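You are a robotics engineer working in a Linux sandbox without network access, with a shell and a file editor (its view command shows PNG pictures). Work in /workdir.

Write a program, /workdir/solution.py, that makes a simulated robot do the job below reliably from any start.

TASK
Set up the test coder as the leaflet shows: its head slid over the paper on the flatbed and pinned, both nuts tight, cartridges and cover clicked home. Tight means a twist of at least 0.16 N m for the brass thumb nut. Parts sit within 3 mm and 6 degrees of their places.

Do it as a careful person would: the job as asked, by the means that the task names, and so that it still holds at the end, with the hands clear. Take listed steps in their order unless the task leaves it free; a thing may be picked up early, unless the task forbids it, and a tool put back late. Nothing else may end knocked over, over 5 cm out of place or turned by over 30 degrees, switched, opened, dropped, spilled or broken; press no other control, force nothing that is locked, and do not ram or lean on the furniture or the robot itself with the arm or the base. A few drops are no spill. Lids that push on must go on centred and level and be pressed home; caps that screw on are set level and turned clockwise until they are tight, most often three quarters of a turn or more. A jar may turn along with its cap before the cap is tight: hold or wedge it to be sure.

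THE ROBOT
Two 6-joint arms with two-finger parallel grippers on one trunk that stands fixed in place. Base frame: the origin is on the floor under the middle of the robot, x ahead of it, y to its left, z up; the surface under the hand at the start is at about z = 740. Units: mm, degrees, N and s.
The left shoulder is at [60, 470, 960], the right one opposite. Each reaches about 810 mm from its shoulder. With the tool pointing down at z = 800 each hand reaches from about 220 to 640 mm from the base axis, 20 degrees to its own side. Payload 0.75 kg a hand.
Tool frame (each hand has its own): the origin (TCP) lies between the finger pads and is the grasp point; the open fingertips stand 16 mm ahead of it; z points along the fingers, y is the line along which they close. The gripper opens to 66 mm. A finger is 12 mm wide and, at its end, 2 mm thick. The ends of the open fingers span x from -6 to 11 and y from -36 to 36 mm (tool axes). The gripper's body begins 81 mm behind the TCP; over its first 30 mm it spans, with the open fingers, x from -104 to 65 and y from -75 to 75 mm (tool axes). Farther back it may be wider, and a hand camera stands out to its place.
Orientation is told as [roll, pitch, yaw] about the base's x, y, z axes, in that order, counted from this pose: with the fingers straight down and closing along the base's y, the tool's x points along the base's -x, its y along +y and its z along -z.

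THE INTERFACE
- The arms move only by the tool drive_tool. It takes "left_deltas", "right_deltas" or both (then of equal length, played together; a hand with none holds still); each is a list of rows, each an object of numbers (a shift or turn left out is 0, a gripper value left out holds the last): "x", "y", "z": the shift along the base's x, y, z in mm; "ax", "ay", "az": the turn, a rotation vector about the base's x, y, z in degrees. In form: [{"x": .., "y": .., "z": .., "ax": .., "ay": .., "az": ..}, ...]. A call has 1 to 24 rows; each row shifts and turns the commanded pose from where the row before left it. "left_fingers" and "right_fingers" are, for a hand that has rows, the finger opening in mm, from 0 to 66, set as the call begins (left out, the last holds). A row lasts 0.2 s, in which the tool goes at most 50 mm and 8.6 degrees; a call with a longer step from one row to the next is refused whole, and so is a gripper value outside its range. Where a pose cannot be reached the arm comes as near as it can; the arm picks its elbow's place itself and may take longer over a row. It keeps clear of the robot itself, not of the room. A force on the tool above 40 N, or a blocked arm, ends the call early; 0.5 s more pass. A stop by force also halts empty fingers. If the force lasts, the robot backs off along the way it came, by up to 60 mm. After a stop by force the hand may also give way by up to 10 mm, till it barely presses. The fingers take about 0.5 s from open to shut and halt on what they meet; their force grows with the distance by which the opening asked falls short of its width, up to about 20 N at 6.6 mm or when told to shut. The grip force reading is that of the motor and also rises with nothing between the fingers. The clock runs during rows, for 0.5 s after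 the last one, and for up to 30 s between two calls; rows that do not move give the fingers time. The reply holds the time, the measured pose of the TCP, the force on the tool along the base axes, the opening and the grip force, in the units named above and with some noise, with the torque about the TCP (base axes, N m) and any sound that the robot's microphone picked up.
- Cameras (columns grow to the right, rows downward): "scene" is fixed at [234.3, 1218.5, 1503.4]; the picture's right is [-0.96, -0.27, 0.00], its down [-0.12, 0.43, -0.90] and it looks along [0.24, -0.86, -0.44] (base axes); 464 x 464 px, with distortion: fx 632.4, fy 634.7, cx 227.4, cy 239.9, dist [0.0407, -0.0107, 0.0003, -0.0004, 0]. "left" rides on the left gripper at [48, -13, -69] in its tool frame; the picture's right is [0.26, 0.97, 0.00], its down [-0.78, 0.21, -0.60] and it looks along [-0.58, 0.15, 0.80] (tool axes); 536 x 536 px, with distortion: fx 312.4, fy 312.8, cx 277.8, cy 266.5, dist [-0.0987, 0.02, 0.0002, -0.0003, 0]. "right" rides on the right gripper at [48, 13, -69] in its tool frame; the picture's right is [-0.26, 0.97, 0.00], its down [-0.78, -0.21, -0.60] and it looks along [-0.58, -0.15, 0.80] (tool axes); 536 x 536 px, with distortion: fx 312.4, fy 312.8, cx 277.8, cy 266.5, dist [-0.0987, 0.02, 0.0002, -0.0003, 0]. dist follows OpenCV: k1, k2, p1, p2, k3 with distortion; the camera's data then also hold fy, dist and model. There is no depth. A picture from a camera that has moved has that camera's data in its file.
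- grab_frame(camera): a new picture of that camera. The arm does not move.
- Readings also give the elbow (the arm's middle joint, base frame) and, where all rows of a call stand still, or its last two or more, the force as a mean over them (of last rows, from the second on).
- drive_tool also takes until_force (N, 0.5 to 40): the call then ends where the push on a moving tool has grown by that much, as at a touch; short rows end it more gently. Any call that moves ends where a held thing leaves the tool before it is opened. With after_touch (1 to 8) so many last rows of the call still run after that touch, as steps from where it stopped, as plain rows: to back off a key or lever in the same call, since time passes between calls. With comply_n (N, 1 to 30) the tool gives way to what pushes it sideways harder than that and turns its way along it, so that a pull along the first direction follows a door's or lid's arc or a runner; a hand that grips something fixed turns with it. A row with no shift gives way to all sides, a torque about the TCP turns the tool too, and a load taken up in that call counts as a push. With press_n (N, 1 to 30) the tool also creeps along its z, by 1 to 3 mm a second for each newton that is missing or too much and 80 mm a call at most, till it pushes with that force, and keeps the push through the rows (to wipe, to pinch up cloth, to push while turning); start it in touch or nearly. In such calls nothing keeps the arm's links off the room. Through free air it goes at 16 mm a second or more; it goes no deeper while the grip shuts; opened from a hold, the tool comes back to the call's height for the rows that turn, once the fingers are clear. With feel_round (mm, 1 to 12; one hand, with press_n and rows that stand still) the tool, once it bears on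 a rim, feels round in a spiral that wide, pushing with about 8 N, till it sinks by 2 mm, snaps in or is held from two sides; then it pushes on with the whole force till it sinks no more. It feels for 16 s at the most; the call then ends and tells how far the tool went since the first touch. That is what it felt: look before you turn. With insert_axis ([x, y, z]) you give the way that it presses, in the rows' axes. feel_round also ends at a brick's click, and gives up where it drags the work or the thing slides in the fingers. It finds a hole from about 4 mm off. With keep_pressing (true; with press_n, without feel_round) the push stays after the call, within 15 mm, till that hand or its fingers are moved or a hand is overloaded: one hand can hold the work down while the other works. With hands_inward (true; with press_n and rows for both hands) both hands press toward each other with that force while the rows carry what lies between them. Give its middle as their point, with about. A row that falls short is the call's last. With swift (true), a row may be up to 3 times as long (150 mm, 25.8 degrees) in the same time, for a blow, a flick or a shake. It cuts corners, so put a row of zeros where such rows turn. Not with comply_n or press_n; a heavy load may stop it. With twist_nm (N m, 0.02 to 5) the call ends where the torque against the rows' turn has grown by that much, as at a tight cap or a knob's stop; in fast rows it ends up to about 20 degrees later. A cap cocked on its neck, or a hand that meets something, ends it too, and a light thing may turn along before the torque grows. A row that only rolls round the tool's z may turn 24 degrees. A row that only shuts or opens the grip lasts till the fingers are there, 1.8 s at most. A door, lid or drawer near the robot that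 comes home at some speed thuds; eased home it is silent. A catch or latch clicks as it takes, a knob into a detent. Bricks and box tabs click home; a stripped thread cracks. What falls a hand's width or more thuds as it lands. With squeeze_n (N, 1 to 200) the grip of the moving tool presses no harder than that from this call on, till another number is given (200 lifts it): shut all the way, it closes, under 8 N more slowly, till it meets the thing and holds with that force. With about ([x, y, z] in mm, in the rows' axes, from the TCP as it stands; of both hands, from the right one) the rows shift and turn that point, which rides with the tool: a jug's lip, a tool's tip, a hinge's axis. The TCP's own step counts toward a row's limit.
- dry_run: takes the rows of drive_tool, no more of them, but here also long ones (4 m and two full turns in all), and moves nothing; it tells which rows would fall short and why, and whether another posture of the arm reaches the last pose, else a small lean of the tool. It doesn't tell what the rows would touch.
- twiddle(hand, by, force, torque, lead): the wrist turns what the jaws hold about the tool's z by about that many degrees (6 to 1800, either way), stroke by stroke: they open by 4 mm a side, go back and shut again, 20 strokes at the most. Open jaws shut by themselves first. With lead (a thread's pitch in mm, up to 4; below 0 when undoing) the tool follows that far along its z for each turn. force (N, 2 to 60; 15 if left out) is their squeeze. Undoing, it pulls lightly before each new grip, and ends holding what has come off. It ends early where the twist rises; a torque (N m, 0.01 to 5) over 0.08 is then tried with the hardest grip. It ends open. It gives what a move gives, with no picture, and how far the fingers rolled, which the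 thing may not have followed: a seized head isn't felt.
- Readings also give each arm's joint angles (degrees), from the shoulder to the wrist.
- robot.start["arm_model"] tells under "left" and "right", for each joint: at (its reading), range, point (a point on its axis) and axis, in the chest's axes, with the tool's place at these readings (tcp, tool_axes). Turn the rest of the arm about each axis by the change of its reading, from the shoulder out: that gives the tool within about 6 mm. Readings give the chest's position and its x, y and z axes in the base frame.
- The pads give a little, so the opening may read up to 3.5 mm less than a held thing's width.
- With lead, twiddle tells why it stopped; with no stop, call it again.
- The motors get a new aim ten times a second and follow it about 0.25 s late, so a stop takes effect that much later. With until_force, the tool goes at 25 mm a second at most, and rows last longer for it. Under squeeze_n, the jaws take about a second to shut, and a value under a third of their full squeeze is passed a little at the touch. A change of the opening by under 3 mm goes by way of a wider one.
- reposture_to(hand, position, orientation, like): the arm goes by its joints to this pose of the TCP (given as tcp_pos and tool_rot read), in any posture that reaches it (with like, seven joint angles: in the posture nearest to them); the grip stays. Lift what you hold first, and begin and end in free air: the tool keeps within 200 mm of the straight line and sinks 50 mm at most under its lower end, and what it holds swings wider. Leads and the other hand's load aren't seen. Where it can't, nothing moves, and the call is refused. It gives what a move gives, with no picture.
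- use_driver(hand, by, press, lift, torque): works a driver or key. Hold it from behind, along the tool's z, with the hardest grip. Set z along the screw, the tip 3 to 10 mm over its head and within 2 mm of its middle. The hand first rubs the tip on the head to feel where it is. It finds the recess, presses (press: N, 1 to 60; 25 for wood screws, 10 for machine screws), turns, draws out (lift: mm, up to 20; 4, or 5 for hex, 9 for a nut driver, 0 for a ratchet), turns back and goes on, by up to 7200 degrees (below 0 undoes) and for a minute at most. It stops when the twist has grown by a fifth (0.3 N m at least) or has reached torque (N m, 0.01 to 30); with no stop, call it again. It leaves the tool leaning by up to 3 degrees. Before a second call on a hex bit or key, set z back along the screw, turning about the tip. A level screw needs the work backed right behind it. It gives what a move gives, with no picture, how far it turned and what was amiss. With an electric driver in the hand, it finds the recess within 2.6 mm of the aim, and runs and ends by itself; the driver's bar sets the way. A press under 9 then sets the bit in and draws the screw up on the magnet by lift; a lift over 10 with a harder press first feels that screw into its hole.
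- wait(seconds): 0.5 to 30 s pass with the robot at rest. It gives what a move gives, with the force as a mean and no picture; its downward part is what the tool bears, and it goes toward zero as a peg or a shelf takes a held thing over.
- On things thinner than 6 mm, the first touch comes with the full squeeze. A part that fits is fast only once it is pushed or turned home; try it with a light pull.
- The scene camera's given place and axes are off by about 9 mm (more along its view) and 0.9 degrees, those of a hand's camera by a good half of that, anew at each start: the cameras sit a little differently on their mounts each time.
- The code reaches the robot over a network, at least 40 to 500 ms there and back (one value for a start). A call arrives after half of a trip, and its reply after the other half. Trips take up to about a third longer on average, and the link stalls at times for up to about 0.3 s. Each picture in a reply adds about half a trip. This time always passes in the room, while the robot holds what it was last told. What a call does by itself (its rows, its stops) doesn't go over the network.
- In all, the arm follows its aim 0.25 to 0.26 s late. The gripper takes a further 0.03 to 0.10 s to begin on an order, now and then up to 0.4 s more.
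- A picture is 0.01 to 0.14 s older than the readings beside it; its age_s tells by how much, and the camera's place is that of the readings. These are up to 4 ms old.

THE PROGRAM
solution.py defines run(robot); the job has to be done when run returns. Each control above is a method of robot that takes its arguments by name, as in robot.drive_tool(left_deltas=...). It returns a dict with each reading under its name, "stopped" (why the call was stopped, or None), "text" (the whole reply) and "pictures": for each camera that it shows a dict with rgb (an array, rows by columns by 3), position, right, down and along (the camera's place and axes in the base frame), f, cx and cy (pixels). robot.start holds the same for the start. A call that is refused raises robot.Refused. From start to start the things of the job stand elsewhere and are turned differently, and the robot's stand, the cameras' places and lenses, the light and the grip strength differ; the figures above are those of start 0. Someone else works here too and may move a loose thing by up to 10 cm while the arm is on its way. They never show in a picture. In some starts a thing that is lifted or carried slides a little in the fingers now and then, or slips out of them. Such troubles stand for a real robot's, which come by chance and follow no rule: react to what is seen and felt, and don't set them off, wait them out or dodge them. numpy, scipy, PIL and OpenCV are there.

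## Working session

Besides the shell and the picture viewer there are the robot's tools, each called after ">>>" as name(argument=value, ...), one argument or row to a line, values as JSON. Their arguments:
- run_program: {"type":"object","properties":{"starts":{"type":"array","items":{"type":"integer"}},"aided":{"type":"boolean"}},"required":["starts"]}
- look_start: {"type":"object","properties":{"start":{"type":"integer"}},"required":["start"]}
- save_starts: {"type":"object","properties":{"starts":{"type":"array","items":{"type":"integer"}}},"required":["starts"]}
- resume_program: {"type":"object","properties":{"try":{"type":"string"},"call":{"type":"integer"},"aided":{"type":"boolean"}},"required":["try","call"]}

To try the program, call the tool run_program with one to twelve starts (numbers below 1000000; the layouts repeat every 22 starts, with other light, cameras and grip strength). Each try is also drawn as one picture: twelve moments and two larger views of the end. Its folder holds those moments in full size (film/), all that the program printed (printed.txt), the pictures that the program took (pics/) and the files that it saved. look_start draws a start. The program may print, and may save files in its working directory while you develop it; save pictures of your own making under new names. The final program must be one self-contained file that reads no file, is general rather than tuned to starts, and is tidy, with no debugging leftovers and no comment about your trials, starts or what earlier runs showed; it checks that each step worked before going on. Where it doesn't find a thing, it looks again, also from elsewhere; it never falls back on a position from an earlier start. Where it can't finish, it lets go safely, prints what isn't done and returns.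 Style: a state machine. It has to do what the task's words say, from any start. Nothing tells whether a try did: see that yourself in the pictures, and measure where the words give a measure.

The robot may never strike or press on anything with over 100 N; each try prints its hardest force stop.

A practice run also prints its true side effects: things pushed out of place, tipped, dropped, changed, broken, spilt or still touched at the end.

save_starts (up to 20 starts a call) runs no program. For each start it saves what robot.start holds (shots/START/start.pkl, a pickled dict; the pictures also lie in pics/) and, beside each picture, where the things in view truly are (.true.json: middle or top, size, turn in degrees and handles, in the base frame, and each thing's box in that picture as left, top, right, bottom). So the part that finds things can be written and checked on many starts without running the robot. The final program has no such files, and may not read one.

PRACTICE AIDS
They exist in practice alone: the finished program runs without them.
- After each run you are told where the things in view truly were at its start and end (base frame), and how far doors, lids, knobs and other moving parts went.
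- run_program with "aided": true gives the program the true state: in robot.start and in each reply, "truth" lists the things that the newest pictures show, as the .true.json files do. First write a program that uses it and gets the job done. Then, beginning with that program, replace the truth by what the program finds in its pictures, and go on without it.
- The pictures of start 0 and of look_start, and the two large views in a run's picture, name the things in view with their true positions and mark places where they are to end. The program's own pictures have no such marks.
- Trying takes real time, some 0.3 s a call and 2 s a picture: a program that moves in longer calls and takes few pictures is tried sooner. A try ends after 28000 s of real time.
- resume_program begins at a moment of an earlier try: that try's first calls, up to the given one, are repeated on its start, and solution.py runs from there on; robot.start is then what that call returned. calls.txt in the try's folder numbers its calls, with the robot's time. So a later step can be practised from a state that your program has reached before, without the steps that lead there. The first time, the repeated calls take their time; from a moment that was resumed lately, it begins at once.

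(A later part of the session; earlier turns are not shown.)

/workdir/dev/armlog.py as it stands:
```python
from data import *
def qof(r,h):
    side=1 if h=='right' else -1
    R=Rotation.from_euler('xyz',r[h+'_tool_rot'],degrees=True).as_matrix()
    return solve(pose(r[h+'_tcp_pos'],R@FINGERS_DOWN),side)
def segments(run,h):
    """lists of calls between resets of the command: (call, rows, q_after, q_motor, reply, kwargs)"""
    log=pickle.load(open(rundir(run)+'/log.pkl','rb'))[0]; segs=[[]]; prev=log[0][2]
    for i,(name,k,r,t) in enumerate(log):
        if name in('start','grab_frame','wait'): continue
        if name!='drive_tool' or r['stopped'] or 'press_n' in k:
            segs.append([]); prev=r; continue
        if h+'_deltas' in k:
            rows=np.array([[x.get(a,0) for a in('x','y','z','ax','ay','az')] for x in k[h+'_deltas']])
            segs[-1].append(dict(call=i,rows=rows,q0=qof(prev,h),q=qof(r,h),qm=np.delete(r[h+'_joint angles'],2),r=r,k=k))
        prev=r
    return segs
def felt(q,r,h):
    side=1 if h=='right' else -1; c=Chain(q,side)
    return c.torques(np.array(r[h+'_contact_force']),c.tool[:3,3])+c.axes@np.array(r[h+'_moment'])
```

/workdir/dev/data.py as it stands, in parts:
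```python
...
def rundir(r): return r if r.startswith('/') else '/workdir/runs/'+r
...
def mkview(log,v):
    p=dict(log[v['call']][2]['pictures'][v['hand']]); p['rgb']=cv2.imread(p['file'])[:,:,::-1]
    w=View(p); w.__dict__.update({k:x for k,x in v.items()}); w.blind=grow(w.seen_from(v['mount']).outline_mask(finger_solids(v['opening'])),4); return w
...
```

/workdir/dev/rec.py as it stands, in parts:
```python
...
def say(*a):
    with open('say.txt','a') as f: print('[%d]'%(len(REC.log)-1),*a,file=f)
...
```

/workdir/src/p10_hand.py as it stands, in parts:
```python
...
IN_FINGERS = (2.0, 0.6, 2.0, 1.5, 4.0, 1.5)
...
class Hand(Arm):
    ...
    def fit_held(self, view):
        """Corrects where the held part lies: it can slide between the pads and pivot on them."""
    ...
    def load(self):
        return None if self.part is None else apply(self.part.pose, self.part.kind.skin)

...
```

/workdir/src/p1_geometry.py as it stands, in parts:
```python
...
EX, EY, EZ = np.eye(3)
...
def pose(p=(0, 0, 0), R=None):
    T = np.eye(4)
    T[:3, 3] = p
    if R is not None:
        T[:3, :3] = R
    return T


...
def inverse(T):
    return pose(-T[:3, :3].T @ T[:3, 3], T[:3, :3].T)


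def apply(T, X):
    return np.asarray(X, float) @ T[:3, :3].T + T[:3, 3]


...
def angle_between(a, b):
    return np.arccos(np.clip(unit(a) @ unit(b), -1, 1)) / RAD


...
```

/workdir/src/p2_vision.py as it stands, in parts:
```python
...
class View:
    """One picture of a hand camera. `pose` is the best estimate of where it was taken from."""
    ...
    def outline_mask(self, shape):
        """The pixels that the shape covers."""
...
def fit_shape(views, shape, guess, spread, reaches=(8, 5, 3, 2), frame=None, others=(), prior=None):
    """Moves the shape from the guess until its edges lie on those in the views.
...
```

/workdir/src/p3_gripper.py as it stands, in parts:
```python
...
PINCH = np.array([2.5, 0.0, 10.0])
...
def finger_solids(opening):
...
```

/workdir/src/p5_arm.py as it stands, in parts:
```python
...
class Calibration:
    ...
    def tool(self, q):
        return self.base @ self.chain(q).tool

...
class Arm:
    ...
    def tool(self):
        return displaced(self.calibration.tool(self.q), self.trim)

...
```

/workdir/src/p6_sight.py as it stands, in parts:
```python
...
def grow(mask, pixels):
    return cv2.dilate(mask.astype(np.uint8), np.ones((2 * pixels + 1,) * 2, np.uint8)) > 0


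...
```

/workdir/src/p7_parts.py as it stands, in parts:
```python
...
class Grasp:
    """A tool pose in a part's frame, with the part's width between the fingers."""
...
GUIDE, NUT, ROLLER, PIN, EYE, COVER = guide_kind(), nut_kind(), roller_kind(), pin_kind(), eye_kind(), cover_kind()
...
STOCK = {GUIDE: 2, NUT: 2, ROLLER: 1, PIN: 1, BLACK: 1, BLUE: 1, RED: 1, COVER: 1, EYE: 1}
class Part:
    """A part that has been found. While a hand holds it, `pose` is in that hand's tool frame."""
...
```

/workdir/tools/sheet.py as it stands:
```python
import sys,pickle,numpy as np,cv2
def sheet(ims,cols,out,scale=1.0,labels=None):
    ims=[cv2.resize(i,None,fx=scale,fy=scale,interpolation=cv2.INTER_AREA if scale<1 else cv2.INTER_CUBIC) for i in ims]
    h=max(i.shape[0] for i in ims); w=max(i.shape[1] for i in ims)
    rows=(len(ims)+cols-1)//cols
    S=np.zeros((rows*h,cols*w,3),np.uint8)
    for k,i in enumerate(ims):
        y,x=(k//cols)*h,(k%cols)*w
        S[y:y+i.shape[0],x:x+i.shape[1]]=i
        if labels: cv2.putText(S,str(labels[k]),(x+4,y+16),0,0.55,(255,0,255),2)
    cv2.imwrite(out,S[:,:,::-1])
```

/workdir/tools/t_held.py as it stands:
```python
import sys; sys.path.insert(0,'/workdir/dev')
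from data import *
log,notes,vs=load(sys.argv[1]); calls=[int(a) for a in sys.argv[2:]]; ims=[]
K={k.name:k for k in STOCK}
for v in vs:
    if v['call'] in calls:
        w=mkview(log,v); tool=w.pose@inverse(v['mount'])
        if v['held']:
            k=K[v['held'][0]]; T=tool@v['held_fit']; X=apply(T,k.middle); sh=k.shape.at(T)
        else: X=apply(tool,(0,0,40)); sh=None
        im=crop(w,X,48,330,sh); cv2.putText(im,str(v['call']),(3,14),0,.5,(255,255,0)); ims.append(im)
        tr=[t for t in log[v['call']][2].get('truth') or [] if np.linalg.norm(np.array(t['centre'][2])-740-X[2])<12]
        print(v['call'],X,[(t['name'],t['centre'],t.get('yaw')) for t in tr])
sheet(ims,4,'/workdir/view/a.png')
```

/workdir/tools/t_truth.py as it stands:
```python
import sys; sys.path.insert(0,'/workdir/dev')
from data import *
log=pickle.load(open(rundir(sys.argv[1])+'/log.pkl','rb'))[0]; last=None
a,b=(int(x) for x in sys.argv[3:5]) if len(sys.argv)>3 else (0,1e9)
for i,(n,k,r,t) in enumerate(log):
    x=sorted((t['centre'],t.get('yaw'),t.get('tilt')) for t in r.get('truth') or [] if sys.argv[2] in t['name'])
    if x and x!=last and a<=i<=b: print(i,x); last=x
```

View /workdir/view/b.png

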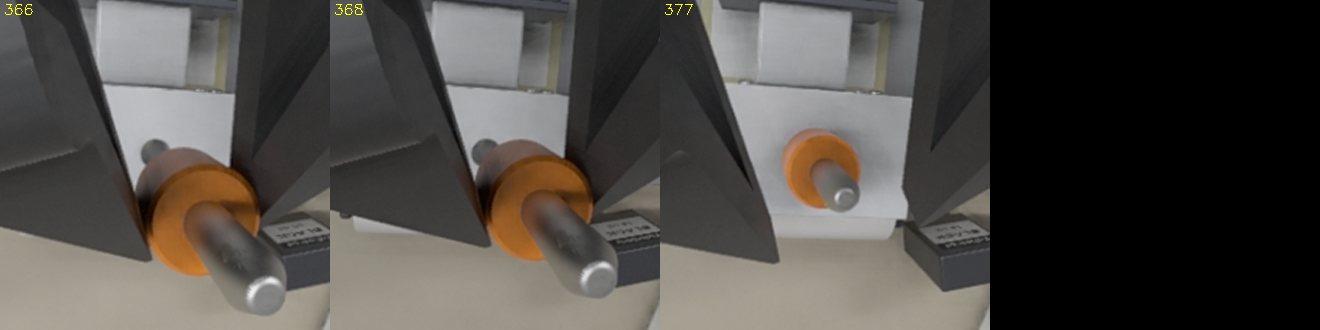

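View /workdir/view/a.png

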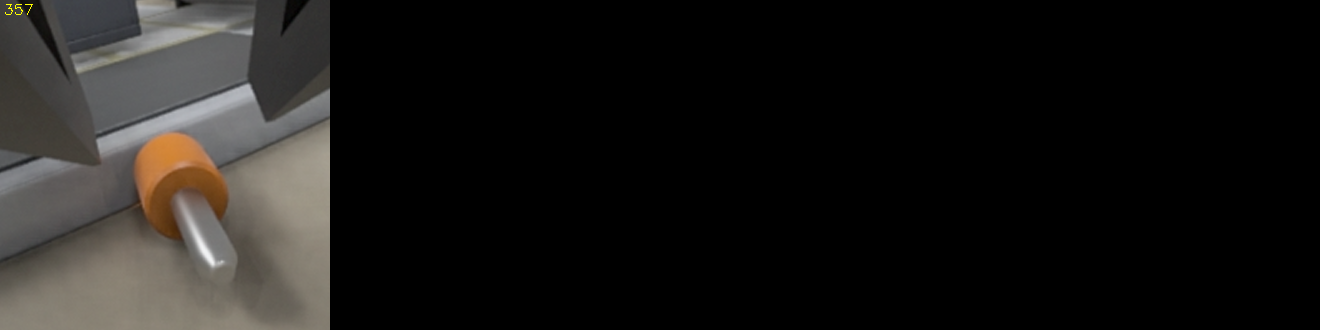

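```bash
cd /workdir; python3 tools/t_truth.py 019_start9 nut 186 226 | cut -c1-150;  python3 tools/t_truth.py 019_start9 guide 186 226 | cut -c1-150; python3 - <<'E'
import sys; sys.path.insert(0,'/workdir/dev')
from armlog import *
log=pickle.load(open(rundir('019_start9')+'/log.pkl','rb'))[0]
for i in range(205,217):
    r=log[i][2]
    if 'time_s' in r: print(i,r['time_s'],r['right_joint angles'],r['right_grip_force'])
for s in (1,8,9,11,12,17):
    print(s,[l.split('regrip')[1].split(']')[0].strip()+']' for l in open(f'/workdir/runs/019_start{s}/say.txt') if 'regrip' in l][:22])
E
```

```text
186 [([345.0, 38.0, 798.0], -54.0, 3), ([345.0, 161.0, 786.0], 159.0, 0)]
187 [([344.0, 37.0, 795.0], -55.0, 2), ([345.0, 161.0, 786.0], 159.0, 0)]
188 [([345.0, 39.0, 792.0], -46.0, 0), ([345.0, 161.0, 786.0], 159.0, 0)]
189 [([345.0, 39.0, 792.0], 15.0, 0), ([345.0, 161.0, 786.0], 159.0, 0)]
197 [([345.0, 39.0, 791.0], 76.0, 0), ([345.0, 161.0, 786.0], 159.0, 0)]
203 [([345.0, 39.0, 790.0], 137.0, 0), ([345.0, 161.0, 786.0], 159.0, 0)]
209 [([345.0, 39.0, 789.0], -162.0, 0), ([345.0, 161.0, 786.0], 159.0, 0)]
213 [([345.0, 39.0, 789.0], -101.0, 0), ([345.0, 161.0, 786.0], 159.0, 0)]
214 [([345.0, 39.0, 789.0], -96.0, 0), ([345.0, 161.0, 786.0], 159.0, 0)]
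186 [([361.0, 39.0, 770.0], -90.0, 0), ([361.0, 160.0, 770.0], -90.0, 0)]
212 [([361.0, 39.0, 770.0], -90.0, 1), ([361.0, 160.0, 770.0], -90.0, 0)]
213 [([361.0, 40.0, 770.0], -90.0, 0), ([361.0, 160.0, 770.0], -90.0, 0)]
205 458.9 [60.6, 58.6, 0.0, 43.1, 0.4, 77.8, 149.3] 33.3
206 463.8 [60.4, 58.4, 0.0, 43.0, 0.5, 78.4, -149.9] 0.0
207 465.3 [60.3, 59.6, 0.0, 41.8, 1.1, 79.2, -150.2] 0.0
208 466.2 [60.3, 59.6, 0.0, 41.4, 1.1, 79.8, -150.2] 0.0
209 470.7 [60.4, 59.4, 0.0, 42.1, 0.7, 79.1, 149.5] 32.6
211 471.9 [60.4, 59.3, 0.0, 42.2, 0.6, 79.0, 149.6] 32.4
212 476.9 [56.8, 59.4, 0.0, 42.4, -0.3, 79.9, -150.0] 0.1
213 480.2 [58.5, 60.1, 0.0, 40.5, 0.9, 79.1, -146.5] 0.1
214 482.5 [61.2, 60.1, 0.0, 41.0, 1.6, 80.0, -147.2] 0.1
215 484.5 [60.7, 59.8, 0.0, 41.9, 1.2, 79.2, -146.9] 0.1
216 486.2 [60.5, 59.7, 0.0, 40.9, 1.2, 79.2, -146.7] 0.1
1 ['[-1.1 -0.5  1.1]', '[-0.6 -3.3  0.3]', '[-1.8 -2.1 -1.5]', '[ 1.3 -1.3 -0.7]', '[ 1.2 -1.   0.6]', '[ 2.8  0.1 -5.1]', '[ 1.5  0.6 -1.]', '[2.9 1.  0.7]', '[2.4 0.5 3.9]', '[-2.1 -0.3  0.5]', '[1.9 1.9 0.5]', '[0.7 1.2 2.]', '[-0.4 -1.2  1.]', '[0.6 0.2 2.4]', '[0.5 0.  1.9]', '[0.3 0.8 2.6]', '[2.1 1.  0.3]', '[ 0.5 -1.3  0.6]', '[ 1.5 -0.3  0.4]', '[0.8 0.3 0.3]']
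8 ['[-0.4 -0.5  0.]', '[-0.  -0.8  0.5]', '[ 1.4 -0.8  1.4]', '[-0.8 -0.   0.5]', '[-0.4  0.1  1.2]', '[-0.5 -0.8  2.1]', '[ 0.3 -1.2  0.4]', '[-0.5  2.1  0.6]', '[-0.9 -0.3  2.]', '[ 0.1 -0.3 -0.6]', '[1.6 3.3 6.]', '[0.4 1.8 1.6]', '[1.4 0.5 1.5]', '[ 0.5 -1.  -0.2]', '[0.5 0.5 1.4]', '[ 0.1 -0.1  2.2]', '[1.  0.8 2.7]', '[0.  0.9 1.]', '[0.1 1.1 0.5]', '[ 3.3 -0.7  0.4]']
9 ['[-0.9 -0.5 -0.5]', '[ 0.3 -1.4  1.5]', '[ 0.1 -0.3  0.5]', '[ 1.1 -1.9  2.1]', '[ 0.3 -0.7  0.8]', '[ 0.  -0.5  1.2]', '[-0.5 -1.2  1.7]', '[ 1.1 -1.6 -0.3]', '[ 0.3 -0.5 -1.8]', '[-0.4 -3.8 -2.8]', '[0.3 0.4 4.]', '[ 0.7 -0.5  5.1]', '[ 30.6 -25.6  -2.1]', '[ -9.3   1.3 -18.3]', '[-11.3   1.4 -14.8]', '[-0.2 -1.7  1.6]', '[-0.2  2.5  5.4]', '[-1.4 -1.1 -2.6]', '[ 0.6  0.2 -1.7]', '[ 3.4 -0.4 -1.9]', '[-38.5 -21.1  -4.5]', '[  7.4 -39.3  -0.4]']
11 ['[-2.2  0.9  0.2]', '[ 0.2 -1.7  0.9]', '[-0.1 -2.1  2.1]', '[ 0.  -1.4  0.8]', '[ 0.9 -0.9  2.3]', '[-0.8  0.3  0.2]', '[ 0.6 -1.1  0.3]', '[0.2 0.6 0.]', '[ 0.7 -1.8  0.5]', '[-1.3 -1.1  1.2]', '[ 0.4 -0.2  0.3]', '[0.1 0.1 0.8]', '[-0.1 -0.3  1.2]', '[ 0.  -1.2  1.8]', '[0.2 2.4 0.8]', '[-0.1  0.8  1.6]', '[-0.1 -0.1  2.]', '[1.8 1.1 2.7]', '[ 0.5 -0.1 -3.3]']
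12 ['[ 0.8 -0.1 -0.4]', '[ 0.4  0.1 -0.2]', '[ 0.   0.2 -0.]', '[-0.4  0.6  0.5]', '[-0.5  0.5  1.1]', '[-0.2  0.5  1.7]', '[-0.5  0.6  2.6]', '[-0.1  0.3 -1.]', '[-0.5 -0.2 -0.2]', '[-0.2 -0.4  0.7]', '[ 0.8  2.3 -1.4]', '[0.3 1.8 1.]', '[1.8 1.4 3.]', '[1.2 1.  2.]', '[1.2 2.2 4.3]', '[0.3 0.4 0.9]', '[-0.7  0.4  1.]', '[0.3 1.4 2.1]', '[0.9 1.  0.2]', '[-1.1  0.5  1.4]']
17 ['[-0.6  1.  -1.3]', '[-0.3 -0.5 -1.1]', '[ 1.  -2.1 -1.2]', '[-1.8  1.  -0.5]', '[ 0.2 -0.3  1.1]', '[ 0.1 -0.2  1.2]', '[-0.4 -0.5  1.]', '[0.1 0.2 0.1]', '[ 0.3  0.5 -3.2]', '[0.1 1.  1.8]', '[0.2 2.  0.5]', '[1.2 3.5 2.4]', '[0.9 1.8 1.9]', '[0.3 0.2 0.4]', '[0.9 1.  0.3]', '[-0.9 -0.9 -1.6]', '[ 1.   0.6 -1.1]', '[-1.3 -1.3 -1.7]', '[0.1 0.6 0.3]']
```

```bash
cd /workdir; for s in 1 8 9 11 12 17; do echo "== $s"; grep -E "FIT|TRY|PRESS|slid |TROUBLE" runs/019_start$s/say.txt | awk '/FIT/{printf "\n%s %s%s lean%s:",$1,$3,$4,$8;next} /TRY/{printf " T";next} /PRESS/{printf " P%s",$3; if($NF=="True")printf "!"; next} /TROUBLE/{printf " TROUBLE";next} {printf " s"}' | cut -c1-200 | tr '\n' '|'; echo; done
```

```text
== 1
|[39] paperguide lean8: T P4|[62] paperguide lean8: T P4 P5|[87] thumbnut lean2:|[192] thumbnut lean1:|[278] rollercost leanq: T P4 s s s|[312] lockpin lean50: T P4|[335] blackcartridge lean23: T P6!|[357] bluecartridge lean30: T P6 P10!|[396] redcartridge lean15: T P6 P10!|[420] covercost leanq: T P6!|[459] photoeye lean15: T P4|
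== 8
|[40] paperguide lean16: T P4 P5|[65] paperguide lean1: T P4 TROUBLE|[107] thumbnut lean2:|[205] thumbnut lean1:|[288] rollercost leanq: T P4 s s|[322] lockpin lean61: T P4|[346] blackcartridge lean7: T P6 P10!|[370] bluecartridge lean15: T P6 P10!|[393] redcartridge lean20: T T T T T T T T T T T TROUBLE|[469] redcartridge lean15: T T T P6!|[506] covercost leanq: T P6!|[545] photoeye lean7: T P4|
== 9
|[39] paperguide lean7: T P4|[63] paperguide lean6: T P4|[101] thumbnut lean3:|[180] thumbnut lean2: TROUBLE|[217] thumbnut lean3: TROUBLE|[262] thumbnut lean3: TROUBLE|[319] thumbnut lean4: TROUBLE|[390] thumbnut lean4:|[439] rollercost leanq: T P4 s s|[471] lockpin lean49: T P4 P5|[495] blackcartridge lean0: T T P6 P10!|[527] bluecartridge lean1: T P6 P10!|[549] redcartridge lean1: T P6 P10!|[574] covercost leanq: T P6!|[611] photoeye lean8: T P4 P5 P7|
== 11
|[38] paperguide lean15: T T P4 P5 TROUBLE|[74] paperguide lean1: T P4|[113] thumbnut lean1:|[216] thumbnut lean1:|[293] rollercost leanq: T P4 s s|[342] lockpin lean50: T P4|[365] blackcartridge lean8: T P6!|[387] bluecartridge lean15: T P6 P10!|[410] redcartridge lean15: T P6 P10!|[434] covercost leanq: T P6!|[473] photoeye lean7: T P4 P5|
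== 12
|[39] paperguide lean14: T P4 P5|[63] paperguide lean9: T P4 P5 P7|[104] thumbnut lean1:|[181] thumbnut lean1:|[269] rollercost leanq: T P4 s s|[302] lockpin lean66: T P4 P5|[328] blackcartridge lean7: T P6 P10!|[353] bluecartridge lean9: T P6 P10!|[377] redcartridge lean8: T P6!|[401] covercost leanq: T P6!|[440] photoeye lean8: T P4|
== 17
|[39] paperguide lean16: T P4|[62] paperguide lean1: T P4 TROUBLE TROUBLE|[130] thumbnut lean3: TROUBLE|[241] thumbnut lean1:|[330] rollercost leanq: T P4 s s|[363] lockpin lean45: T P4|[387] blackcartridge lean23: T P6 P10!|[410] bluecartridge lean15: T P6!|[431] redcartridge lean15: T P6!|[454] covercost leanq: T P6!|[492] photoeye lean7: T P4|
```

```bash
cd /workdir; sed -n '/FETCH red/,/FETCH cover/p' runs/019_start8/say.txt | grep -E "FETCH|FIT|TRY|PRESS|held|pushed|shut|TROUBLE|REPLY" | cut -c1-150 | head -50
```

```text
[384] FETCH red cartridge left cost 2.0 0.3 direct width 40 lean 15 [-83.1 457.9  30.1]
[391]   shut 38.8 of 40
[393]    held 0.71 64 [-1.   0.  -1.1 -0.2 -5.  -0.1] foot [-5.2  0.2 -2.5]
[393] FIT red cartridge cost 2.0 lean 20 q [ 48.4  53.4  51.9  13.6  61.3 132.5]
[396]    held 0.80 38 [-0.6  0.  -1.8  0.  -5.3 -0.2] foot [ 0.1 -0.2 -0.8]
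[398]    held 0.82 38 [-0.5  0.1 -2.   0.  -5.3 -0.3] foot [ 0.   0.1 -0.1]
[401]   TRY red cartridge None miss [ 0.2 -0.2  4.2] slid [ 0.1 -0.3 -0.4] 3.4
[402]     pushed [ 0.5 -2.  -0.1] 4.8
[405]    held 0.81 39 [-0.5  0.1 -1.9  0.  -5.3 -0.3] foot [ 0. -0.  0.]
[408]   TRY red cartridge [0.6 0.8 0. ] miss [-0.3 -0.4  5. ] slid [-0.5 -0.  -0.2] 8.0
[411]    held 0.80 38 [-0.7  0.  -1.7  0.1 -5.2 -0.3] foot [-0.1 -0.   0.2]
[414]   TRY red cartridge [-0.6 -0.8  0. ] miss [ 0.2 -0.6  4.3] slid [2.9 0.5 0.4] 4.8
[417]    held 0.80 39 [-0.7  0.1 -1.7  0.  -5.2 -0.3] foot [0. 0. 0.]
[420]   TRY red cartridge None miss [-1.2  0.2  2.2] slid [-0.7  0.6 -0.6] 1.0
[421]     pushed [ 0.6 -0.2 -0.3] 2.3
[422]     pushed [ 0.7 -1.3 -0.3] 5.2
[425]    held 0.81 38 [-0.8  0.  -1.5  0.  -5.2 -0.2] foot [-0.1 -0.   0.2]
[428]   TRY red cartridge [-0.6  0.8  0. ] miss [ 0.8 -0.5  5.8] slid [-0.4  2.1 -0.7] 4.4
[431]    held 0.81 36 [-0.7  0.  -1.6  0.  -5.2 -0.4] foot [ 0.1  0.  -0.1]
[434]   TRY red cartridge [ 0.6 -0.8  0. ] miss [-0.2  0.   3.4] slid [ 1.5 -3.5  0.6] 8.5
[437]    held 0.83 36 [-0.5  0.1 -1.9  0.  -5.3 -0.5] foot [ 0.2  0.1 -0.3]
[440]   TRY red cartridge None miss [ 0.7 -1.   8.1] slid [-0.  -0.2 -0.3] 3.1
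[441]     pushed [ 0.5 -1.5 -0.4] 9.6
[444]    held 0.82 37 [-0.4  0.1 -2.   0.  -5.3 -0.4] foot [ 0.  -0.  -0.1]
[447]   TRY red cartridge [0.6 0.8 0. ] miss [-1.2  0.7  2.9] slid [ 0.3  0.9 -0.3] 6.2
[450]    held 0.81 37 [-0.6  0.1 -1.8  0.  -5.2 -0.3] foot [-0.2 -0.   0.3]
[453]   TRY red cartridge [-0.6 -0.8  0. ] miss [-0.6  1.   0.9] slid [ 1.5  2.4 -0.1] 4.0
[454]     pushed [ 1.4  2.5 -0.6] 6.0
[457]    held 0.81 39 [-0.6  0.1 -1.8  0.  -5.3 -0.3] foot [ 0. -0. -0.]
[460]   TRY red cartridge [-0.6  0.8  0. ] miss [ 0.4 -0.6  3.1] slid [-0.4  1.9 -0.5] 4.0
[461]     pushed [ 0.8  0.1 -0.1] 4.5
[464]    held 0.81 36 [-0.4  0.1 -2.   0.1 -5.4 -0.4] foot [ 0.1  0.  -0.2]
[467]   TRY red cartridge [ 0.6 -0.8  0. ] miss [-2.1  0.4  1.6] slid [ 1.4 -4.6  0.7] 10.9
[468] TROUBLE the red cartridge does not go in
[469] FIT red cartridge cost 1.7 lean 15 q [ 49.4  56.9  43.9   9.2  69.2 136.3]
[471]    held 0.82 37 [-0.5  0.1 -1.8  0.  -5.3 -0.4] foot [-0.   0.   0.1]
[473]    held 0.81 37 [-0.4  0.1 -1.9  0.  -5.4 -0.4] foot [ 0.  -0.  -0.1]
[476]   TRY red cartridge None miss [ 0.8 -1.6  6.2] slid [ 0.2 -0.5 -0.3] 8.1
[479]    held 0.80 38 [-0.4  0.1 -2.   0.  -5.4 -0.4] foot [ 0.   0.  -0.1]
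[482]   TRY red cartridge [0.6 0.8 0. ] miss [-0.8  0.8  1.9] slid [-0.6 -0.2 -0.1] 3.3
[483]     pushed [ 0.2 -0.5 -0.1] 2.6
[484]     pushed [ 0.4 -1.3 -0.1] 2.9
[485]     pushed [ 0.4 -1.3 -0.1] 2.0
[488]    held 0.80 38 [-0.6  0.1 -1.8  0.  -5.3 -0.4] foot [-0.1  0.   0.3]
[491]   TRY red cartridge [-0.6 -0.8  0. ] miss [-1.4  2.9 -0.7] slid [ 0.3  3.6 -6. ] 2.6
[493]     REPLY ['heard: snap']
[493]   PRESS 6 [-0.1  1.2  2.1] 6.4 True
[497] FETCH cover left cost 0.8 0.3 direct width 49 lean 15 [ 30.9 480.   25.3]
```

```bash
cd /workdir; python3 tools/t_truth.py 019_start8 cartridge 388 494 | sed 's/(\[434.0, 0.0, 80[45].0\], [-0-9.]*, [01])//; s/(\[43[45].0, 2[45].0, 80[45].0\], [-0-9.]*, [01])//' | cut -c1-100 | awk 'NR<22 || NR>62' ; python3 tools/t_held.py 019_start8 393 398 471 488 | cut -c1-50
```

```text
388 [([317.0, 456.0, 770.0], 86.0, 0), ([434.0, 0.0, 804.0], 89.0, 2), ]
391 [([316.0, 456.0, 770.0], 86.0, 0), ([434.0, 0.0, 804.0], 89.0, 2), ]
392 [([317.0, 455.0, 816.0], 86.0, 1), ([434.0, 0.0, 804.0], 89.0, 2), ]
394 [([431.0, 246.0, 1038.0], -153.0, 18), ([434.0, 0.0, 804.0], 89.0, 2), ]
395 [([434.0, 0.0, 804.0], 89.0, 2), , ([436.0, -28.0, 857.0], -90.0, 5)]
397 [([433.0, -24.0, 845.0], -90.0, 5), , ]
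399 [([433.0, -24.0, 839.0], -90.0, 5), , ]
400 [([434.0, -26.0, 842.0], -90.0, 5), , ]
401 [([434.0, -26.0, 837.0], -90.0, 5), , ]
402 [([434.0, -1.0, 805.0], 89.0, 1), , ([435.0, -28.0, 837.0], -90.0, 6)]
403 [([434.0, -27.0, 851.0], -90.0, 6), ([434.0, -1.0, 805.0], 89.0, 1), ]
404 [([433.0, -26.0, 847.0], -90.0, 9), ([434.0, -1.0, 805.0], 89.0, 1), ]
406 [([434.0, -1.0, 805.0], 89.0, 1), , ([435.0, -27.0, 847.0], -90.0, 9)]
407 [([434.0, -26.0, 842.0], -90.0, 9), ([434.0, -1.0, 805.0], 89.0, 1), ]
408 [([434.0, -25.0, 837.0], -91.0, 8), , ]
409 [([434.0, -23.0, 847.0], -91.0, 8), , ]
410 [([433.0, -26.0, 848.0], -90.0, 4), , ]
412 [([434.0, -25.0, 842.0], -90.0, 3), , ]
413 [([434.0, -26.0, 842.0], -91.0, 3), , ]
414 [, , ([436.0, -27.0, 838.0], -90.0, 3)]
415 [, , ([435.0, -25.0, 847.0], -90.0, 3)]
461 [([434.0, -24.0, 837.0], -90.0, 9), , ]
462 [([433.0, -24.0, 852.0], -90.0, 9), , ]
463 [([434.0, -25.0, 851.0], -90.0, 3), , ]
465 [([433.0, -26.0, 843.0], -90.0, 3), , ]
466 [([432.0, -25.0, 839.0], -90.0, 4), , ]
467 [([434.0, -1.0, 804.0], 89.0, 1), ([434.0, 23.0, 804.0], -90.0, 1), ([436.0, -31.0, 838.0], -90.
468 [, , ([437.0, -32.0, 853.0], -90.0, 3)]
469 [, , ([436.0, -31.0, 893.0], -91.0, 3)]
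470 [([434.0, -26.0, 848.0], -90.0, 5), , ]
471 [([434.0, -26.0, 848.0], -91.0, 5), , ]
472 [, , ([435.0, -23.0, 847.0], -91.0, 5)]
473 [, , ([435.0, -24.0, 847.0], -91.0, 5)]
474 [([434.0, -26.0, 845.0], -90.0, 5), , ]
475 [([434.0, -27.0, 844.0], -90.0, 6), , ]
476 [([434.0, -26.0, 837.0], -90.0, 5), , ]
477 [([433.0, -24.0, 847.0], -90.0, 5), , ]
478 [([434.0, -25.0, 843.0], -90.0, 9), , ]
480 [([433.0, -26.0, 842.0], -90.0, 9), , ]
481 [([433.0, -25.0, 839.0], -90.0, 9), , ]
482 [([434.0, -24.0, 837.0], -91.0, 8), , ]
483 [, , ([435.0, -25.0, 837.0], -91.0, 8)]
484 [, , ([435.0, -25.0, 837.0], -91.0, 9)]
485 [, , ([435.0, -26.0, 837.0], -91.0, 8)]
486 [, , ([435.0, -26.0, 853.0], -91.0, 9)]
487 [, , ([435.0, -25.0, 852.0], -90.0, 4)]
488 [, , ([435.0, -26.0, 852.0], -90.0, 4)]
489 [, , ([435.0, -29.0, 848.0], -91.0, 4)]
490 [([433.0, -23.0, 837.0], -90.0, 3), , ]
491 [([434.0, -24.0, 831.0], -90.0, 3), ([434.0, -1.0, 804.0], 89.0, 1), ]
492 [([434.0, -25.0, 812.0], -90.0, 2), ([434.0, -2.0, 804.0], 89.0, 1), ([434.0, 22.0, 804.0], -90.
493 [([434.0, -24.0, 805.0], -90.0, 1), , ]
494 [([434.0, -24.0, 804.0], -90.0, 1), , ]
393 [-82.5 453.1  76.3] [('print cartridge', [317.
398 [ 33.6 -22.6 106. ] [('print cartridge', [433.
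471 [ 33.8 -23.7 108.6] [('lock pin', [515.0, 1.0,
488 [ 35.1 -23.7 112.8] [('lock pin', [515.0, 0.0,
```

View /workdir/view/a.png

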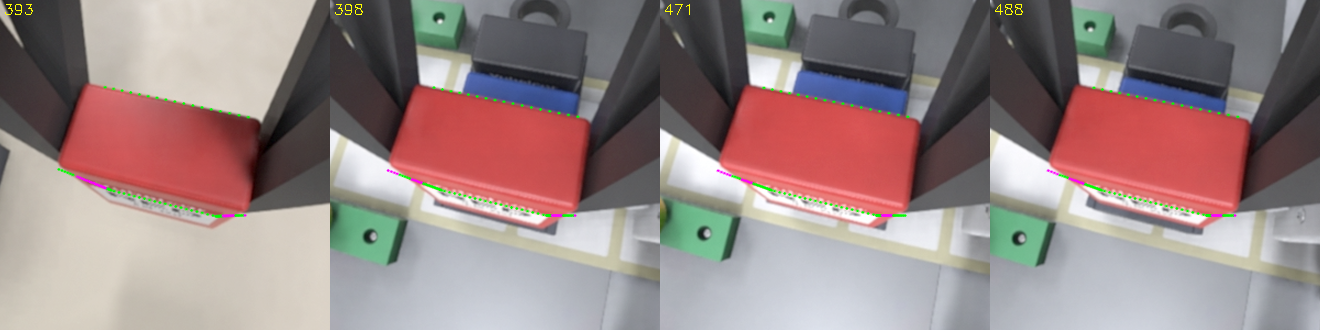

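```bash
cd /workdir; cat > tools/t_inhand.py <<'E'
# replays fit_held over recorded views and compares with the truth
import sys; sys.path.insert(0,'/workdir/dev')
from data import *
import p10_hand
K={k.name:k for k in STOCK}; TN={'paper guide':'paper guide','thumb nut':'brass thumb nut','roller':'hold-down roller','lock pin':'lock pin','photo eye':'photo eye','cover':'head cover'}
def cases(runs):
    for run in runs:
        log,notes,vs=load(run); H=[t for r in log for t in r[2].get('truth') or [] if t['name']=='coder head'][0]['centre']; M=np.round(np.array([H[0]-74,H[1]-147,740.])/10)*10
        seq=[]
        for v in vs+[dict(held=None)]:
            if seq and (not v['held'] or v['held'][0]!=seq[0]['held'][0]): yield run,log,M,seq; seq=[]
            if v['held'] and v.get('held_fit') is not None: seq.append(v)
if __name__=='__main__':
  runs=[r for a in sys.argv[1:] if a!='-v' for r in sorted(glob.glob('/workdir/runs/'+a+'*'))]; E={}
  for run,log,M,seq in cases(runs):
    k=K[seq[0]['held'][0]]; h=Hand.__new__(Hand); h.part=Part(k,seq[0]['held'][1]); h.grip=Grasp(inverse(h.part.pose),0); out=[]
    for v in seq[:4]:
        w=mkview(log,v); h.calibration=type('c',(),dict(mount=v['mount'])); tool=w.pose@inverse(v['mount'])
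        if k is NUT and len(out)==3: break
        h.fit_held(w); row=[]
        for P in (seq[0]['held'][1],v['held_fit'],h.part.pose):
            T=tool@P; X=apply(T,k.middle)+M
            tr=sorted([t for t in log[v['call']][2].get('truth') or [] if t['name']==TN.get(k.name,'print cartridge')],key=lambda t:np.linalg.norm(t['centre']-X))
            if not tr or np.linalg.norm(tr[0]['centre']-X)>15: break
            tilt=angle_between(T[:3,2],EZ); row.append(np.r_[tool[:3,:3].T@(X-tr[0]['centre']-(0,0,.7)),0 if k is ROLLER else tilt-tr[0]['tilt']])
        if len(row)==3:
            out.append(row); E.setdefault(k.name.split()[-1],[]).append(row)
            if '-v' in sys.argv and (np.abs(row[2][:3]).max()>2.2 or abs(row[2][3])>2): print(run[-11:],v['call'],k.name,*row)
  for n,e in E.items():
    e=np.array(e); e=e[np.abs(e[:,0,3])<60]; print('%-10s %3d'%(n,len(e)),*['%s rms %s'%(t,np.sqrt((e[:,i]**2).mean(0))) for i,t in enumerate(('none','old','new'))],'mean',e[:,2].mean(0))
E
timeout 550 python3 tools/t_inhand.py -v 019 018 | cut -c1-200
```

```text
/019_start1 87 thumb nut [-0.  -0.6  0.1  0.3] [-0.  -0.4 -0.5  2.4] [-0.  -0.4 -0.5  2.4]
/019_start1 89 thumb nut [ 0.3  0.6  0.7 -0.4] [ 0.4  0.8 -0.1 -2.7] [ 0.4  0.8 -0.1 -2.7]
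/019_start1 194 thumb nut [ 0.6 -0.1 -0.5  0.5] [ 0.6 -0.1 -0.5  2.6] [ 0.6 -0.1 -0.5  2.6]
/019_start1 312 lock pin [-1.7  0.5  0.7  0.2] [-1.3  0.5  1.4 -2.2] [-1.3  0.5  1.4 -2.2]
019_start11 118 thumb nut [ 0.2  0.4  0.4 -0.2] [ 0.3 -0.  -0.1  2.1] [ 0.3 -0.1 -0.1  2.1]
019_start11 219 thumb nut [1.4 0.7 0.5 0.1] [ 1.4  0.8 -0.3  2.8] [ 1.4  0.8 -0.3  2.8]
019_start11 222 thumb nut [ 0.5  0.4  0.7 -0.1] [ 0.7  0.5 -0.4 -2.5] [ 0.7  0.5 -0.4 -2.5]
019_start11 293 roller [0.9 0.8 2.6 0. ] [2.6 0.7 1.2 0. ] [2.6 0.7 1.2 0. ]
019_start11 296 roller [ 0.5 -0.1  2.   0. ] [ 3.3 -0.1  0.3  0. ] [ 3.3 -0.1  0.3  0. ]
019_start11 298 roller [ 0.3 -0.3  2.   0. ] [ 3.3 -0.3  0.2  0. ] [ 3.3 -0.3  0.2  0. ]
019_start12 39 paper guide [-0.5 -2.5  0.3  0.3] [-1.4 -2.5 -0.8  1.5] [-1.4 -2.5 -0.8  1.5]
019_start12 184 thumb nut [ 0.4 -0.3  0.7  0.3] [ 0.  -0.2 -0.5  2.5] [ 0.  -0.2 -0.5  2.5]
019_start12 302 lock pin [-2.1  0.7  2.5  0.1] [-1.6  0.5  2.7 -1.7] [-1.6  0.5  2.7 -1.7]
019_start12 306 lock pin [-1.9 -0.3  3.5  0.3] [-1.2 -0.5  3.8  0.5] [-1.2 -0.5  3.8  0.5]
019_start12 308 lock pin [-1.8 -0.2  3.3 -0. ] [-0.9 -0.4  3.5 -2.7] [-0.9 -0.4  3.5 -2.7]
019_start17 84 thumb nut [-0.2 -0.4  0.9  0.4] [ 0.4 -0.3 -0.1  3.1] [ 0.4 -0.3 -0.1  3.1]
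019_start17 116 thumb nut [ 0.5  0.4 -0.3 -1.2] [ 0.8  0.4 -1.4  2. ] [ 0.8  0.4 -1.4  2. ]
019_start17 211 thumb nut [ 2.7 -0.1 -1.6 -1.7] [ 2.6  0.  -1.4 -0.1] [ 2.6  0.  -1.4 -0.1]
019_start17 228 thumb nut [-0.4  0.   0.2  0.4] [0.2 0.  0.6 2.1] [0.2 0.  0.6 2.1]
019_start17 244 thumb nut [ 0.5  0.6  0.4 -0. ] [ 1.   0.8 -0.1  2.1] [ 1.   0.8 -0.1  2.1]
019_start17 414 blue cartridge [ 0.4 -0.9  0.6  0.6] [-0.6 -0.6  2.5 -0.3] [-0.6 -0.6  2.5 -0.3]
/019_start8 112 thumb nut [-0.1  0.1 -0.1 -0.1] [ 0.8 -0.1 -1.  -2.5] [ 0.8 -0.1 -1.  -2.5]
/019_start8 207 thumb nut [ 0.7 -0.3  0.   0.4] [ 0.1 -0.1  0.   2.4] [ 0.1 -0.1  0.   2.4]
/019_start8 372 blue cartridge [-0.5 -0.6  1.1 -0.4] [-0.9 -0.5  2.3  0.5] [-0.9 -0.5  2.3  0.5]
/019_start8 393 red cartridge [ 0.8  0.6  1.7 -0.3] [-1.9  0.7 -0.   4.6] [-1.8  0.6 -0.2  4.6]
/019_start8 396 red cartridge [ 0.2 -0.3  1.9  0.2] [-2.2 -0.3 -0.6 -4.9] [-2.3 -0.2 -0.3 -4.9]
/019_start8 398 red cartridge [ 1.1 -0.7  1.8 -0.3] [-1.3 -0.6 -0.7 -4.3] [-1.4 -0.6 -0.5 -4.4]
/019_start8 405 red cartridge [ 0.5 -0.4  2.   0.4] [-1.8 -0.4 -0.6 -4.4] [-1.9 -0.3 -0.3 -4.3]
/019_start9 104 thumb nut [ 1.3 -0.4 -0.9 -0.2] [ 1.3 -0.7 -0.9 -2.3] [ 1.3 -0.7 -0.9 -2.3]
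/019_start9 107 thumb nut [ 0.7 -0.8 -0.4 -0.2] [ 0.8 -1.  -0.6 -2.8] [ 0.8 -1.  -0.6 -2.8]
/019_start9 471 lock pin [-1.9 -0.7  2.6  0.1] [-1.  -0.6  3.2 -3.7] [-1.  -0.6  3.2 -3.7]
018_start10 47 paper guide [-0.  -0.5  1.6 -0.3] [-1.5 -1.   2.5 -1.3] [-1.5 -1.   2.5 -1.3]
018_start10 209 thumb nut [-0.2 -0.5  0.4  0.4] [-0.  -0.4 -0.8  2.4] [-0.  -0.4 -0.8  2.4]
guide       44 none rms [0.9 0.6 1.  0.4] old rms [0.9 0.6 0.9 0.7] new rms [0.9 0.6 0.9 0.7] mean [-0.5 -0.2  0.5  0. ]
nut         65 none rms [0.9 0.4 0.8 0.5] old rms [0.9 0.5 0.7 1.6] new rms [0.9 0.5 0.7 1.6] mean [ 0.6  0.  -0.4  0.4]
roller      21 none rms [0.9 0.4 1.1 0. ] old rms [1.4 0.5 1.1 0. ] new rms [1.4 0.5 1.1 0. ] mean [ 0.5 -0.2  1.   0. ]
pin         17 none rms [1.4 0.6 2.2 0.6] old rms [1.  0.6 1.9 1.7] new rms [1.  0.6 1.9 1.7] mean [-0.9 -0.2  1.6 -1. ]
cartridge   58 none rms [0.8 0.5 0.8 0.4] old rms [0.8 0.5 1.  1.3] new rms [0.9 0.5 1.1 1.3] mean [-0.5 -0.   0.8 -0.1]
cover       18 none rms [0.5 0.6 0.4 0.5] old rms [0.4 0.6 0.3 0.5] new rms [0.4 0.6 0.3 0.5] mean [ 0.1  0.1 -0.1  0. ]
eye         30 none rms [0.7 0.5 0.5 0.5] old rms [0.4 0.5 0.5 0.4] new rms [0.4 0.5 0.5 0.4] mean [ 0.2 -0.1  0.1  0.2]
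```

```bash
cd /workdir; sed -n '/FETCH thumb nut/,/FETCH roller/p' runs/019_start17/say.txt | grep -vE "STROKE|regrip|pick miss|torque grew|orient" | cut -c1-160 | head -70; python3 tools/t_truth.py 019_start17 nut 80 90 | cut -c1-150;
```

```text
[76] FETCH thumb nut right cost 4.3 0.7 staged width 26 lean 15 [-116.7 -198.7    8.7]
[78]    sees thumb nut 0.75 0.77 90 [ 0.4  0.7 -0.  -0.  -0.   0. ]
[82]   shut 24.3 of 26
[84]    held 0.75 65 [ 1.2  0.1 -0.5  0.   2.7 -0. ] foot [ 1.   0.1 -1. ]
[84] STATE carry cpu 44
[84] STATE rest cpu 46
[84] REST cost 1.4 [ -96.   113.7   22.9   -0.    -0.  -135. ] lean 15
[85]     REPLY ['stopped in row 11 (right hand): the held thing left the tool; the commanded pose is now the measured one']
[85] TROUBLE the right hand was stopped on its way
[85] STATE recover cpu 46
[86] STATE carry cpu 46
[86] STATE rest cpu 47
[86] REST cost 1.4 [ -96.   113.7   22.9   -0.    -0.  -135. ] lean 15
[88] TROUBLE the thumb nut is not where it was
[88] STATE recover cpu 47
[88] STATE choose cpu 47
[88] STATE search cpu 47
[104] found [('thumb nut', array([ -81.9, -131.1,   35.7]))]
[104] STATE choose cpu 53
[104] STATE fetch cpu 53
[104] FETCH thumb nut right cost 4.3 0.7 staged width 26 lean 15 [ -90.  -276.5    8.7]
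[107]    sees thumb nut 0.76 0.79 89 [-0.5  0.1  0.1 -0.  -0.   0.5]
[111]   shut 24.3 of 26
[113]    held 0.72 66 [ 0.6  0.2 -2.5  0.   1.  -0. ] foot [ 0.4  0.2 -1.6]
[113] STATE carry cpu 58
[113] STATE rest cpu 59
[113] REST cost 1.4 [-96.  113.7  22.9   0.    0.   45. ] lean 15
[116]    held 0.83 73 [ 0.5 -0.  -2.2 -0.5  4.8 -0.1] foot [ 0.7 -0.1  0.7]
[118]   set down [-0.1  0.3  1. ]
[120] STATE choose cpu 59
[120] STATE fetch cpu 59
[120] FETCH thumb nut left cost 0.6 0.3 direct width 26 lean 0 [-96.1 114.   31.5]
[124]    sees thumb nut 0.79 0.81 107 [-0.4 -1.4  0.2  0.  -0.   0.7]
[128]   shut 23.9 of 26
[130]    held 0.81 76 [-0.1 -0.1 -0.4  0.1  2.5  0. ] foot [ 0.2 -0.1 -0.9]
[130] STATE carry cpu 63
[130] STATE fit cpu 63
[130] FIT thumb nut cost 0.4 lean 3 q [  53.4   41.6   77.4    3.4   63.9 -126.6]
[133]    held 0.76 76 [ 0.1 -0.1 -0.4 -0.3 -0.2  0. ] foot [-0.4  0.1 -0.1]
[136]    held 0.75 76 [ 0.2 -0.1 -0.9  0.1  2.8  0. ] foot [ 0.7 -0.1 -0.4]
[139]   NUT on [ 0.3 -0.3  6.6] [-2.9  4.8  3.1]
[140]   NUT turned [1.2 0.6 5.5] [ 1.3 -1.5  5.1]
[141]   NUT pulled [0.9 0.6 5.6] [  2.6  -4.6 -18.2]
[188]    held 0.65 112 [ 2.  -1.2  3.   0.1  7.1  0.3] foot [ 2.8 -1.1  4. ]
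[196]    sees thumb nut 0.38 0.78 106 [-0.2 -0.4  0.2 -0.  -0.   1.5]
[196] STATE choose cpu 65
[196] STATE fetch cpu 65
[196] FETCH thumb nut left cost 8.2 1.8 staged width 26 lean 37 [ -81.9 -131.1   35.7]
[198]    sees thumb nut 0.10 0.27 109 [ 4.7 -0.8 -0.  -0.   0.  18.1]
[198] TROUBLE the thumb nut is not where it was
[198] STATE recover cpu 67
[198] STATE choose cpu 67
[198] STATE search cpu 67
[201] found [('thumb nut', array([ -84.5, -160.2,   12.8]))]
[201] STATE choose cpu 68
[201] STATE fetch cpu 68
[201] FETCH thumb nut right cost 9.8 1.4 staged width 26 lean 23 [ -84.5 -160.2   12.8]
[203]    sees thumb nut 0.81 0.84 66 [ 0.5  0.1 -0.   0.  -0.  -0.6]
[207]   shut 24.4 of 26
[209]    held 0.84 42 [ 0.  -0.  -0.7  0.   0.8 -0.1] foot [-0.9 -0.1 -0.3]
[209] STATE carry cpu 70
[209] STATE rest cpu 73
[209] REST cost 22.8 [  15.5  -98.6   35.7 -110.4   29.6  110.4] lean 22
[211]    held 0.69 42 [ 0.7  0.1 -0.2 -0.1  1.6  0.2] foot [0.8 0.2 0.3]
[213]   set down [2.  1.5 1.8]
[215] STATE choose cpu 73
[215] STATE fetch cpu 73
[215] FETCH thumb nut left cost 11.2 1.8 staged width 26 lean 37 [ 10.  -92.8  35.7]
[219]    sees thumb nut 0.79 0.81 106 [-0.3  0.1  0.   0.   0.1  1.2]
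[223]   shut 24.4 of 26
80 [([283.0, -198.0, 748.0], -27.0, 0), ([310.0, -276.0, 748.0], 35.0, 0)]
82 [([283.0, -199.0, 749.0], -27.0, 0), ([310.0, -276.0, 748.0], 35.0, 0)]
83 [([283.0, -198.0, 795.0], -27.0, 0), ([310.0, -276.0, 748.0], 35.0, 0)]
85 [([310.0, -276.0, 748.0], 35.0, 0), ([315.0, -159.0, 753.0], -22.0, 90)]
```

```bash
cd /workdir; cat > tools/t_inhand2.py <<'E'
from t_inhand import *
runs=[r for a in sys.argv[1:] for r in sorted(glob.glob('/workdir/runs/'+a+'*'))]; C=[]
for run,log,M,seq in cases(runs):
    k=K[seq[0]['held'][0]]
    if run.endswith('019_start17') and k is PIN: continue
    for v in seq[:3]:
        w=mkview(log,v); tool=w.pose@inverse(v['mount']); P=seq[0]['held'][1]; X=apply(tool@P,k.middle)+M
        tr=sorted([t for t in log[v['call']][2].get('truth') or [] if t['name']==TN.get(k.name,'print cartridge')],key=lambda t:np.linalg.norm(t['centre']-X))
        if tr and np.linalg.norm(tr[0]['centre']-X)<15 and abs(angle_between((tool@P)[:3,2],EZ)-tr[0]['tilt'])<60 or k is ROLLER and tr:
            C.append(dict(run=run[-11:],call=v['call'],kind=k.name,P=P,tool=tool,centre=tr[0]['centre']-M+(0,0,.7),tilt=tr[0]['tilt'],pic={**log[v['call']][2]['pictures'][v['hand']]},v=v))
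pickle.dump(C,open('/workdir/dev/inhand.pkl','wb')); print(len(C))
E
timeout 300 python3 tools/t_inhand2.py 019 018 013
cat > tools/t_inhand3.py <<'E'
from t_inhand import *
C=pickle.load(open('/workdir/dev/inhand.pkl','rb')); pinch=pose(PINCH)
def view(c):
    p=dict(c['pic']); p['rgb']=cv2.imread(p['file'])[:,:,::-1]; w=View(p); v=c['v']; w.pose=v['mount']; w.table_tone=v['table_tone']
    w.blind=grow(w.outline_mask(finger_solids(v['opening'])),4); return w
def err(c,P):
    k=K[c['kind']]; T=c['tool']@P
    return np.r_[c['tool'][:3,:3].T@(apply(T,k.middle)-c['centre']),0 if k is ROLLER else angle_between(T[:3,2],EZ)-c['tilt']]
if __name__=='__main__':
  E={}; G={}
  for c in C:
    w=view(c); k=K[c['kind']]; n=k.name.split()[-1]
    fits=[fit_shape([w],k.shape,c['P'],s,(8,5,3,2),pinch) for s in((.1,.1,.1,.1,.1,.1),(.2,.2,.2,.15,.15,.15),(.4,.3,.4,.15,.15,.15),(2,.3,2,.15,.15,.15),IN_FINGERS)]
    E.setdefault(n,[]).append([err(c,c['P'])]+[err(c,f.pose) for f in fits]); G.setdefault(n,[]).append([[f.share,f.expected] for f in fits])
  np.set_printoptions(precision=2)
  for n,e in E.items():
    e=np.array(e); g=np.array(G[n]); print(n,len(e),*np.sqrt((e**2).mean(0)).round(1)); print('    share',g[:,:,0].mean(0),'min',g[:,:,0].min(0),'gain pct',np.percentile(g[:,4,0]-g[:,2,0],(50,90,100)))
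E
timeout 500 python3 tools/t_inhand3.py
```

```text
399
guide 67 [0.9 0.7 1.  0.5] [0.9 0.7 1.  0.5] [0.8 0.7 1.  0.5] [0.8 0.7 0.8 0.5] [0.8 0.7 0.6 0.5] [0.8 0.7 0.7 0.7]
    share [0.53 0.54 0.65 0.7  0.73] min [0.08 0.1  0.4  0.54 0.56] gain pct [0.06 0.17 0.27]
nut 99 [0.9 0.4 0.7 0.5] [0.9 0.4 0.7 0.5] [0.9 0.4 0.7 0.5] [0.7 0.4 0.6 0.5] [0.8 0.4 0.5 0.5] [0.8 0.4 0.6 1.6]
    share [0.56 0.61 0.73 0.78 0.8 ] min [0.07 0.06 0.34 0.6  0.64] gain pct [0.05 0.15 0.41]
roller 30 [0.9 0.4 1.  0. ] [0.9 0.4 1.  0. ] [0.9 0.4 1.  0. ] [0.9 0.4 0.9 0. ] [1.6 0.4 0.7 0. ] [1.2 0.4 1.  0. ]
    share [0.66 0.67 0.7  0.74 0.8 ] min [0.49 0.51 0.54 0.6  0.71] gain pct [0.07 0.24 0.29]
pin 29 [1.4 0.5 2.4 0.5] [1.4 0.5 2.4 0.5] [1.4 0.5 2.4 0.5] [1.3 0.5 2.3 0.5] [1.2 0.5 1.9 0.5] [1.1 0.5 1.9 1.2]
    share [0.52 0.56 0.63 0.74 0.8 ] min [0.21 0.23 0.28 0.5  0.69] gain pct [0.15 0.35 0.47]
cartridge 94 [0.8 0.5 0.9 0.4] [0.8 0.5 0.9 0.4] [0.8 0.5 0.9 0.4] [0.6 0.5 0.8 0.4] [0.7 0.5 1.  0.4] [0.7 0.5 1.  0.6]
    share [0.58 0.65 0.79 0.83 0.87] min [0.04 0.04 0.5  0.63 0.65] gain pct [0.06 0.16 0.46]
cover 30 [0.6 0.7 0.7 0.5] [0.5 0.6 0.7 0.5] [0.4 0.6 0.6 0.5] [0.4 0.6 0.4 0.5] [0.4 0.6 0.4 0.5] [0.4 0.6 0.3 0.5]
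    share [0.68 0.8  0.86 0.87 0.9 ] min [0.38 0.52 0.74 0.79 0.75] gain pct [0.03 0.08 0.13]
eye 50 [0.7 0.5 0.6 0.5] [0.7 0.5 0.6 0.5] [0.6 0.5 0.6 0.5] [0.5 0.5 0.5 0.5] [0.5 0.5 0.4 0.5] [0.5 0.5 0.4 0.4]
    share [0.63 0.7  0.8  0.83 0.85] min [0.11 0.14 0.59 0.6  0.72] gain pct [0.03 0.09 0.17]
```

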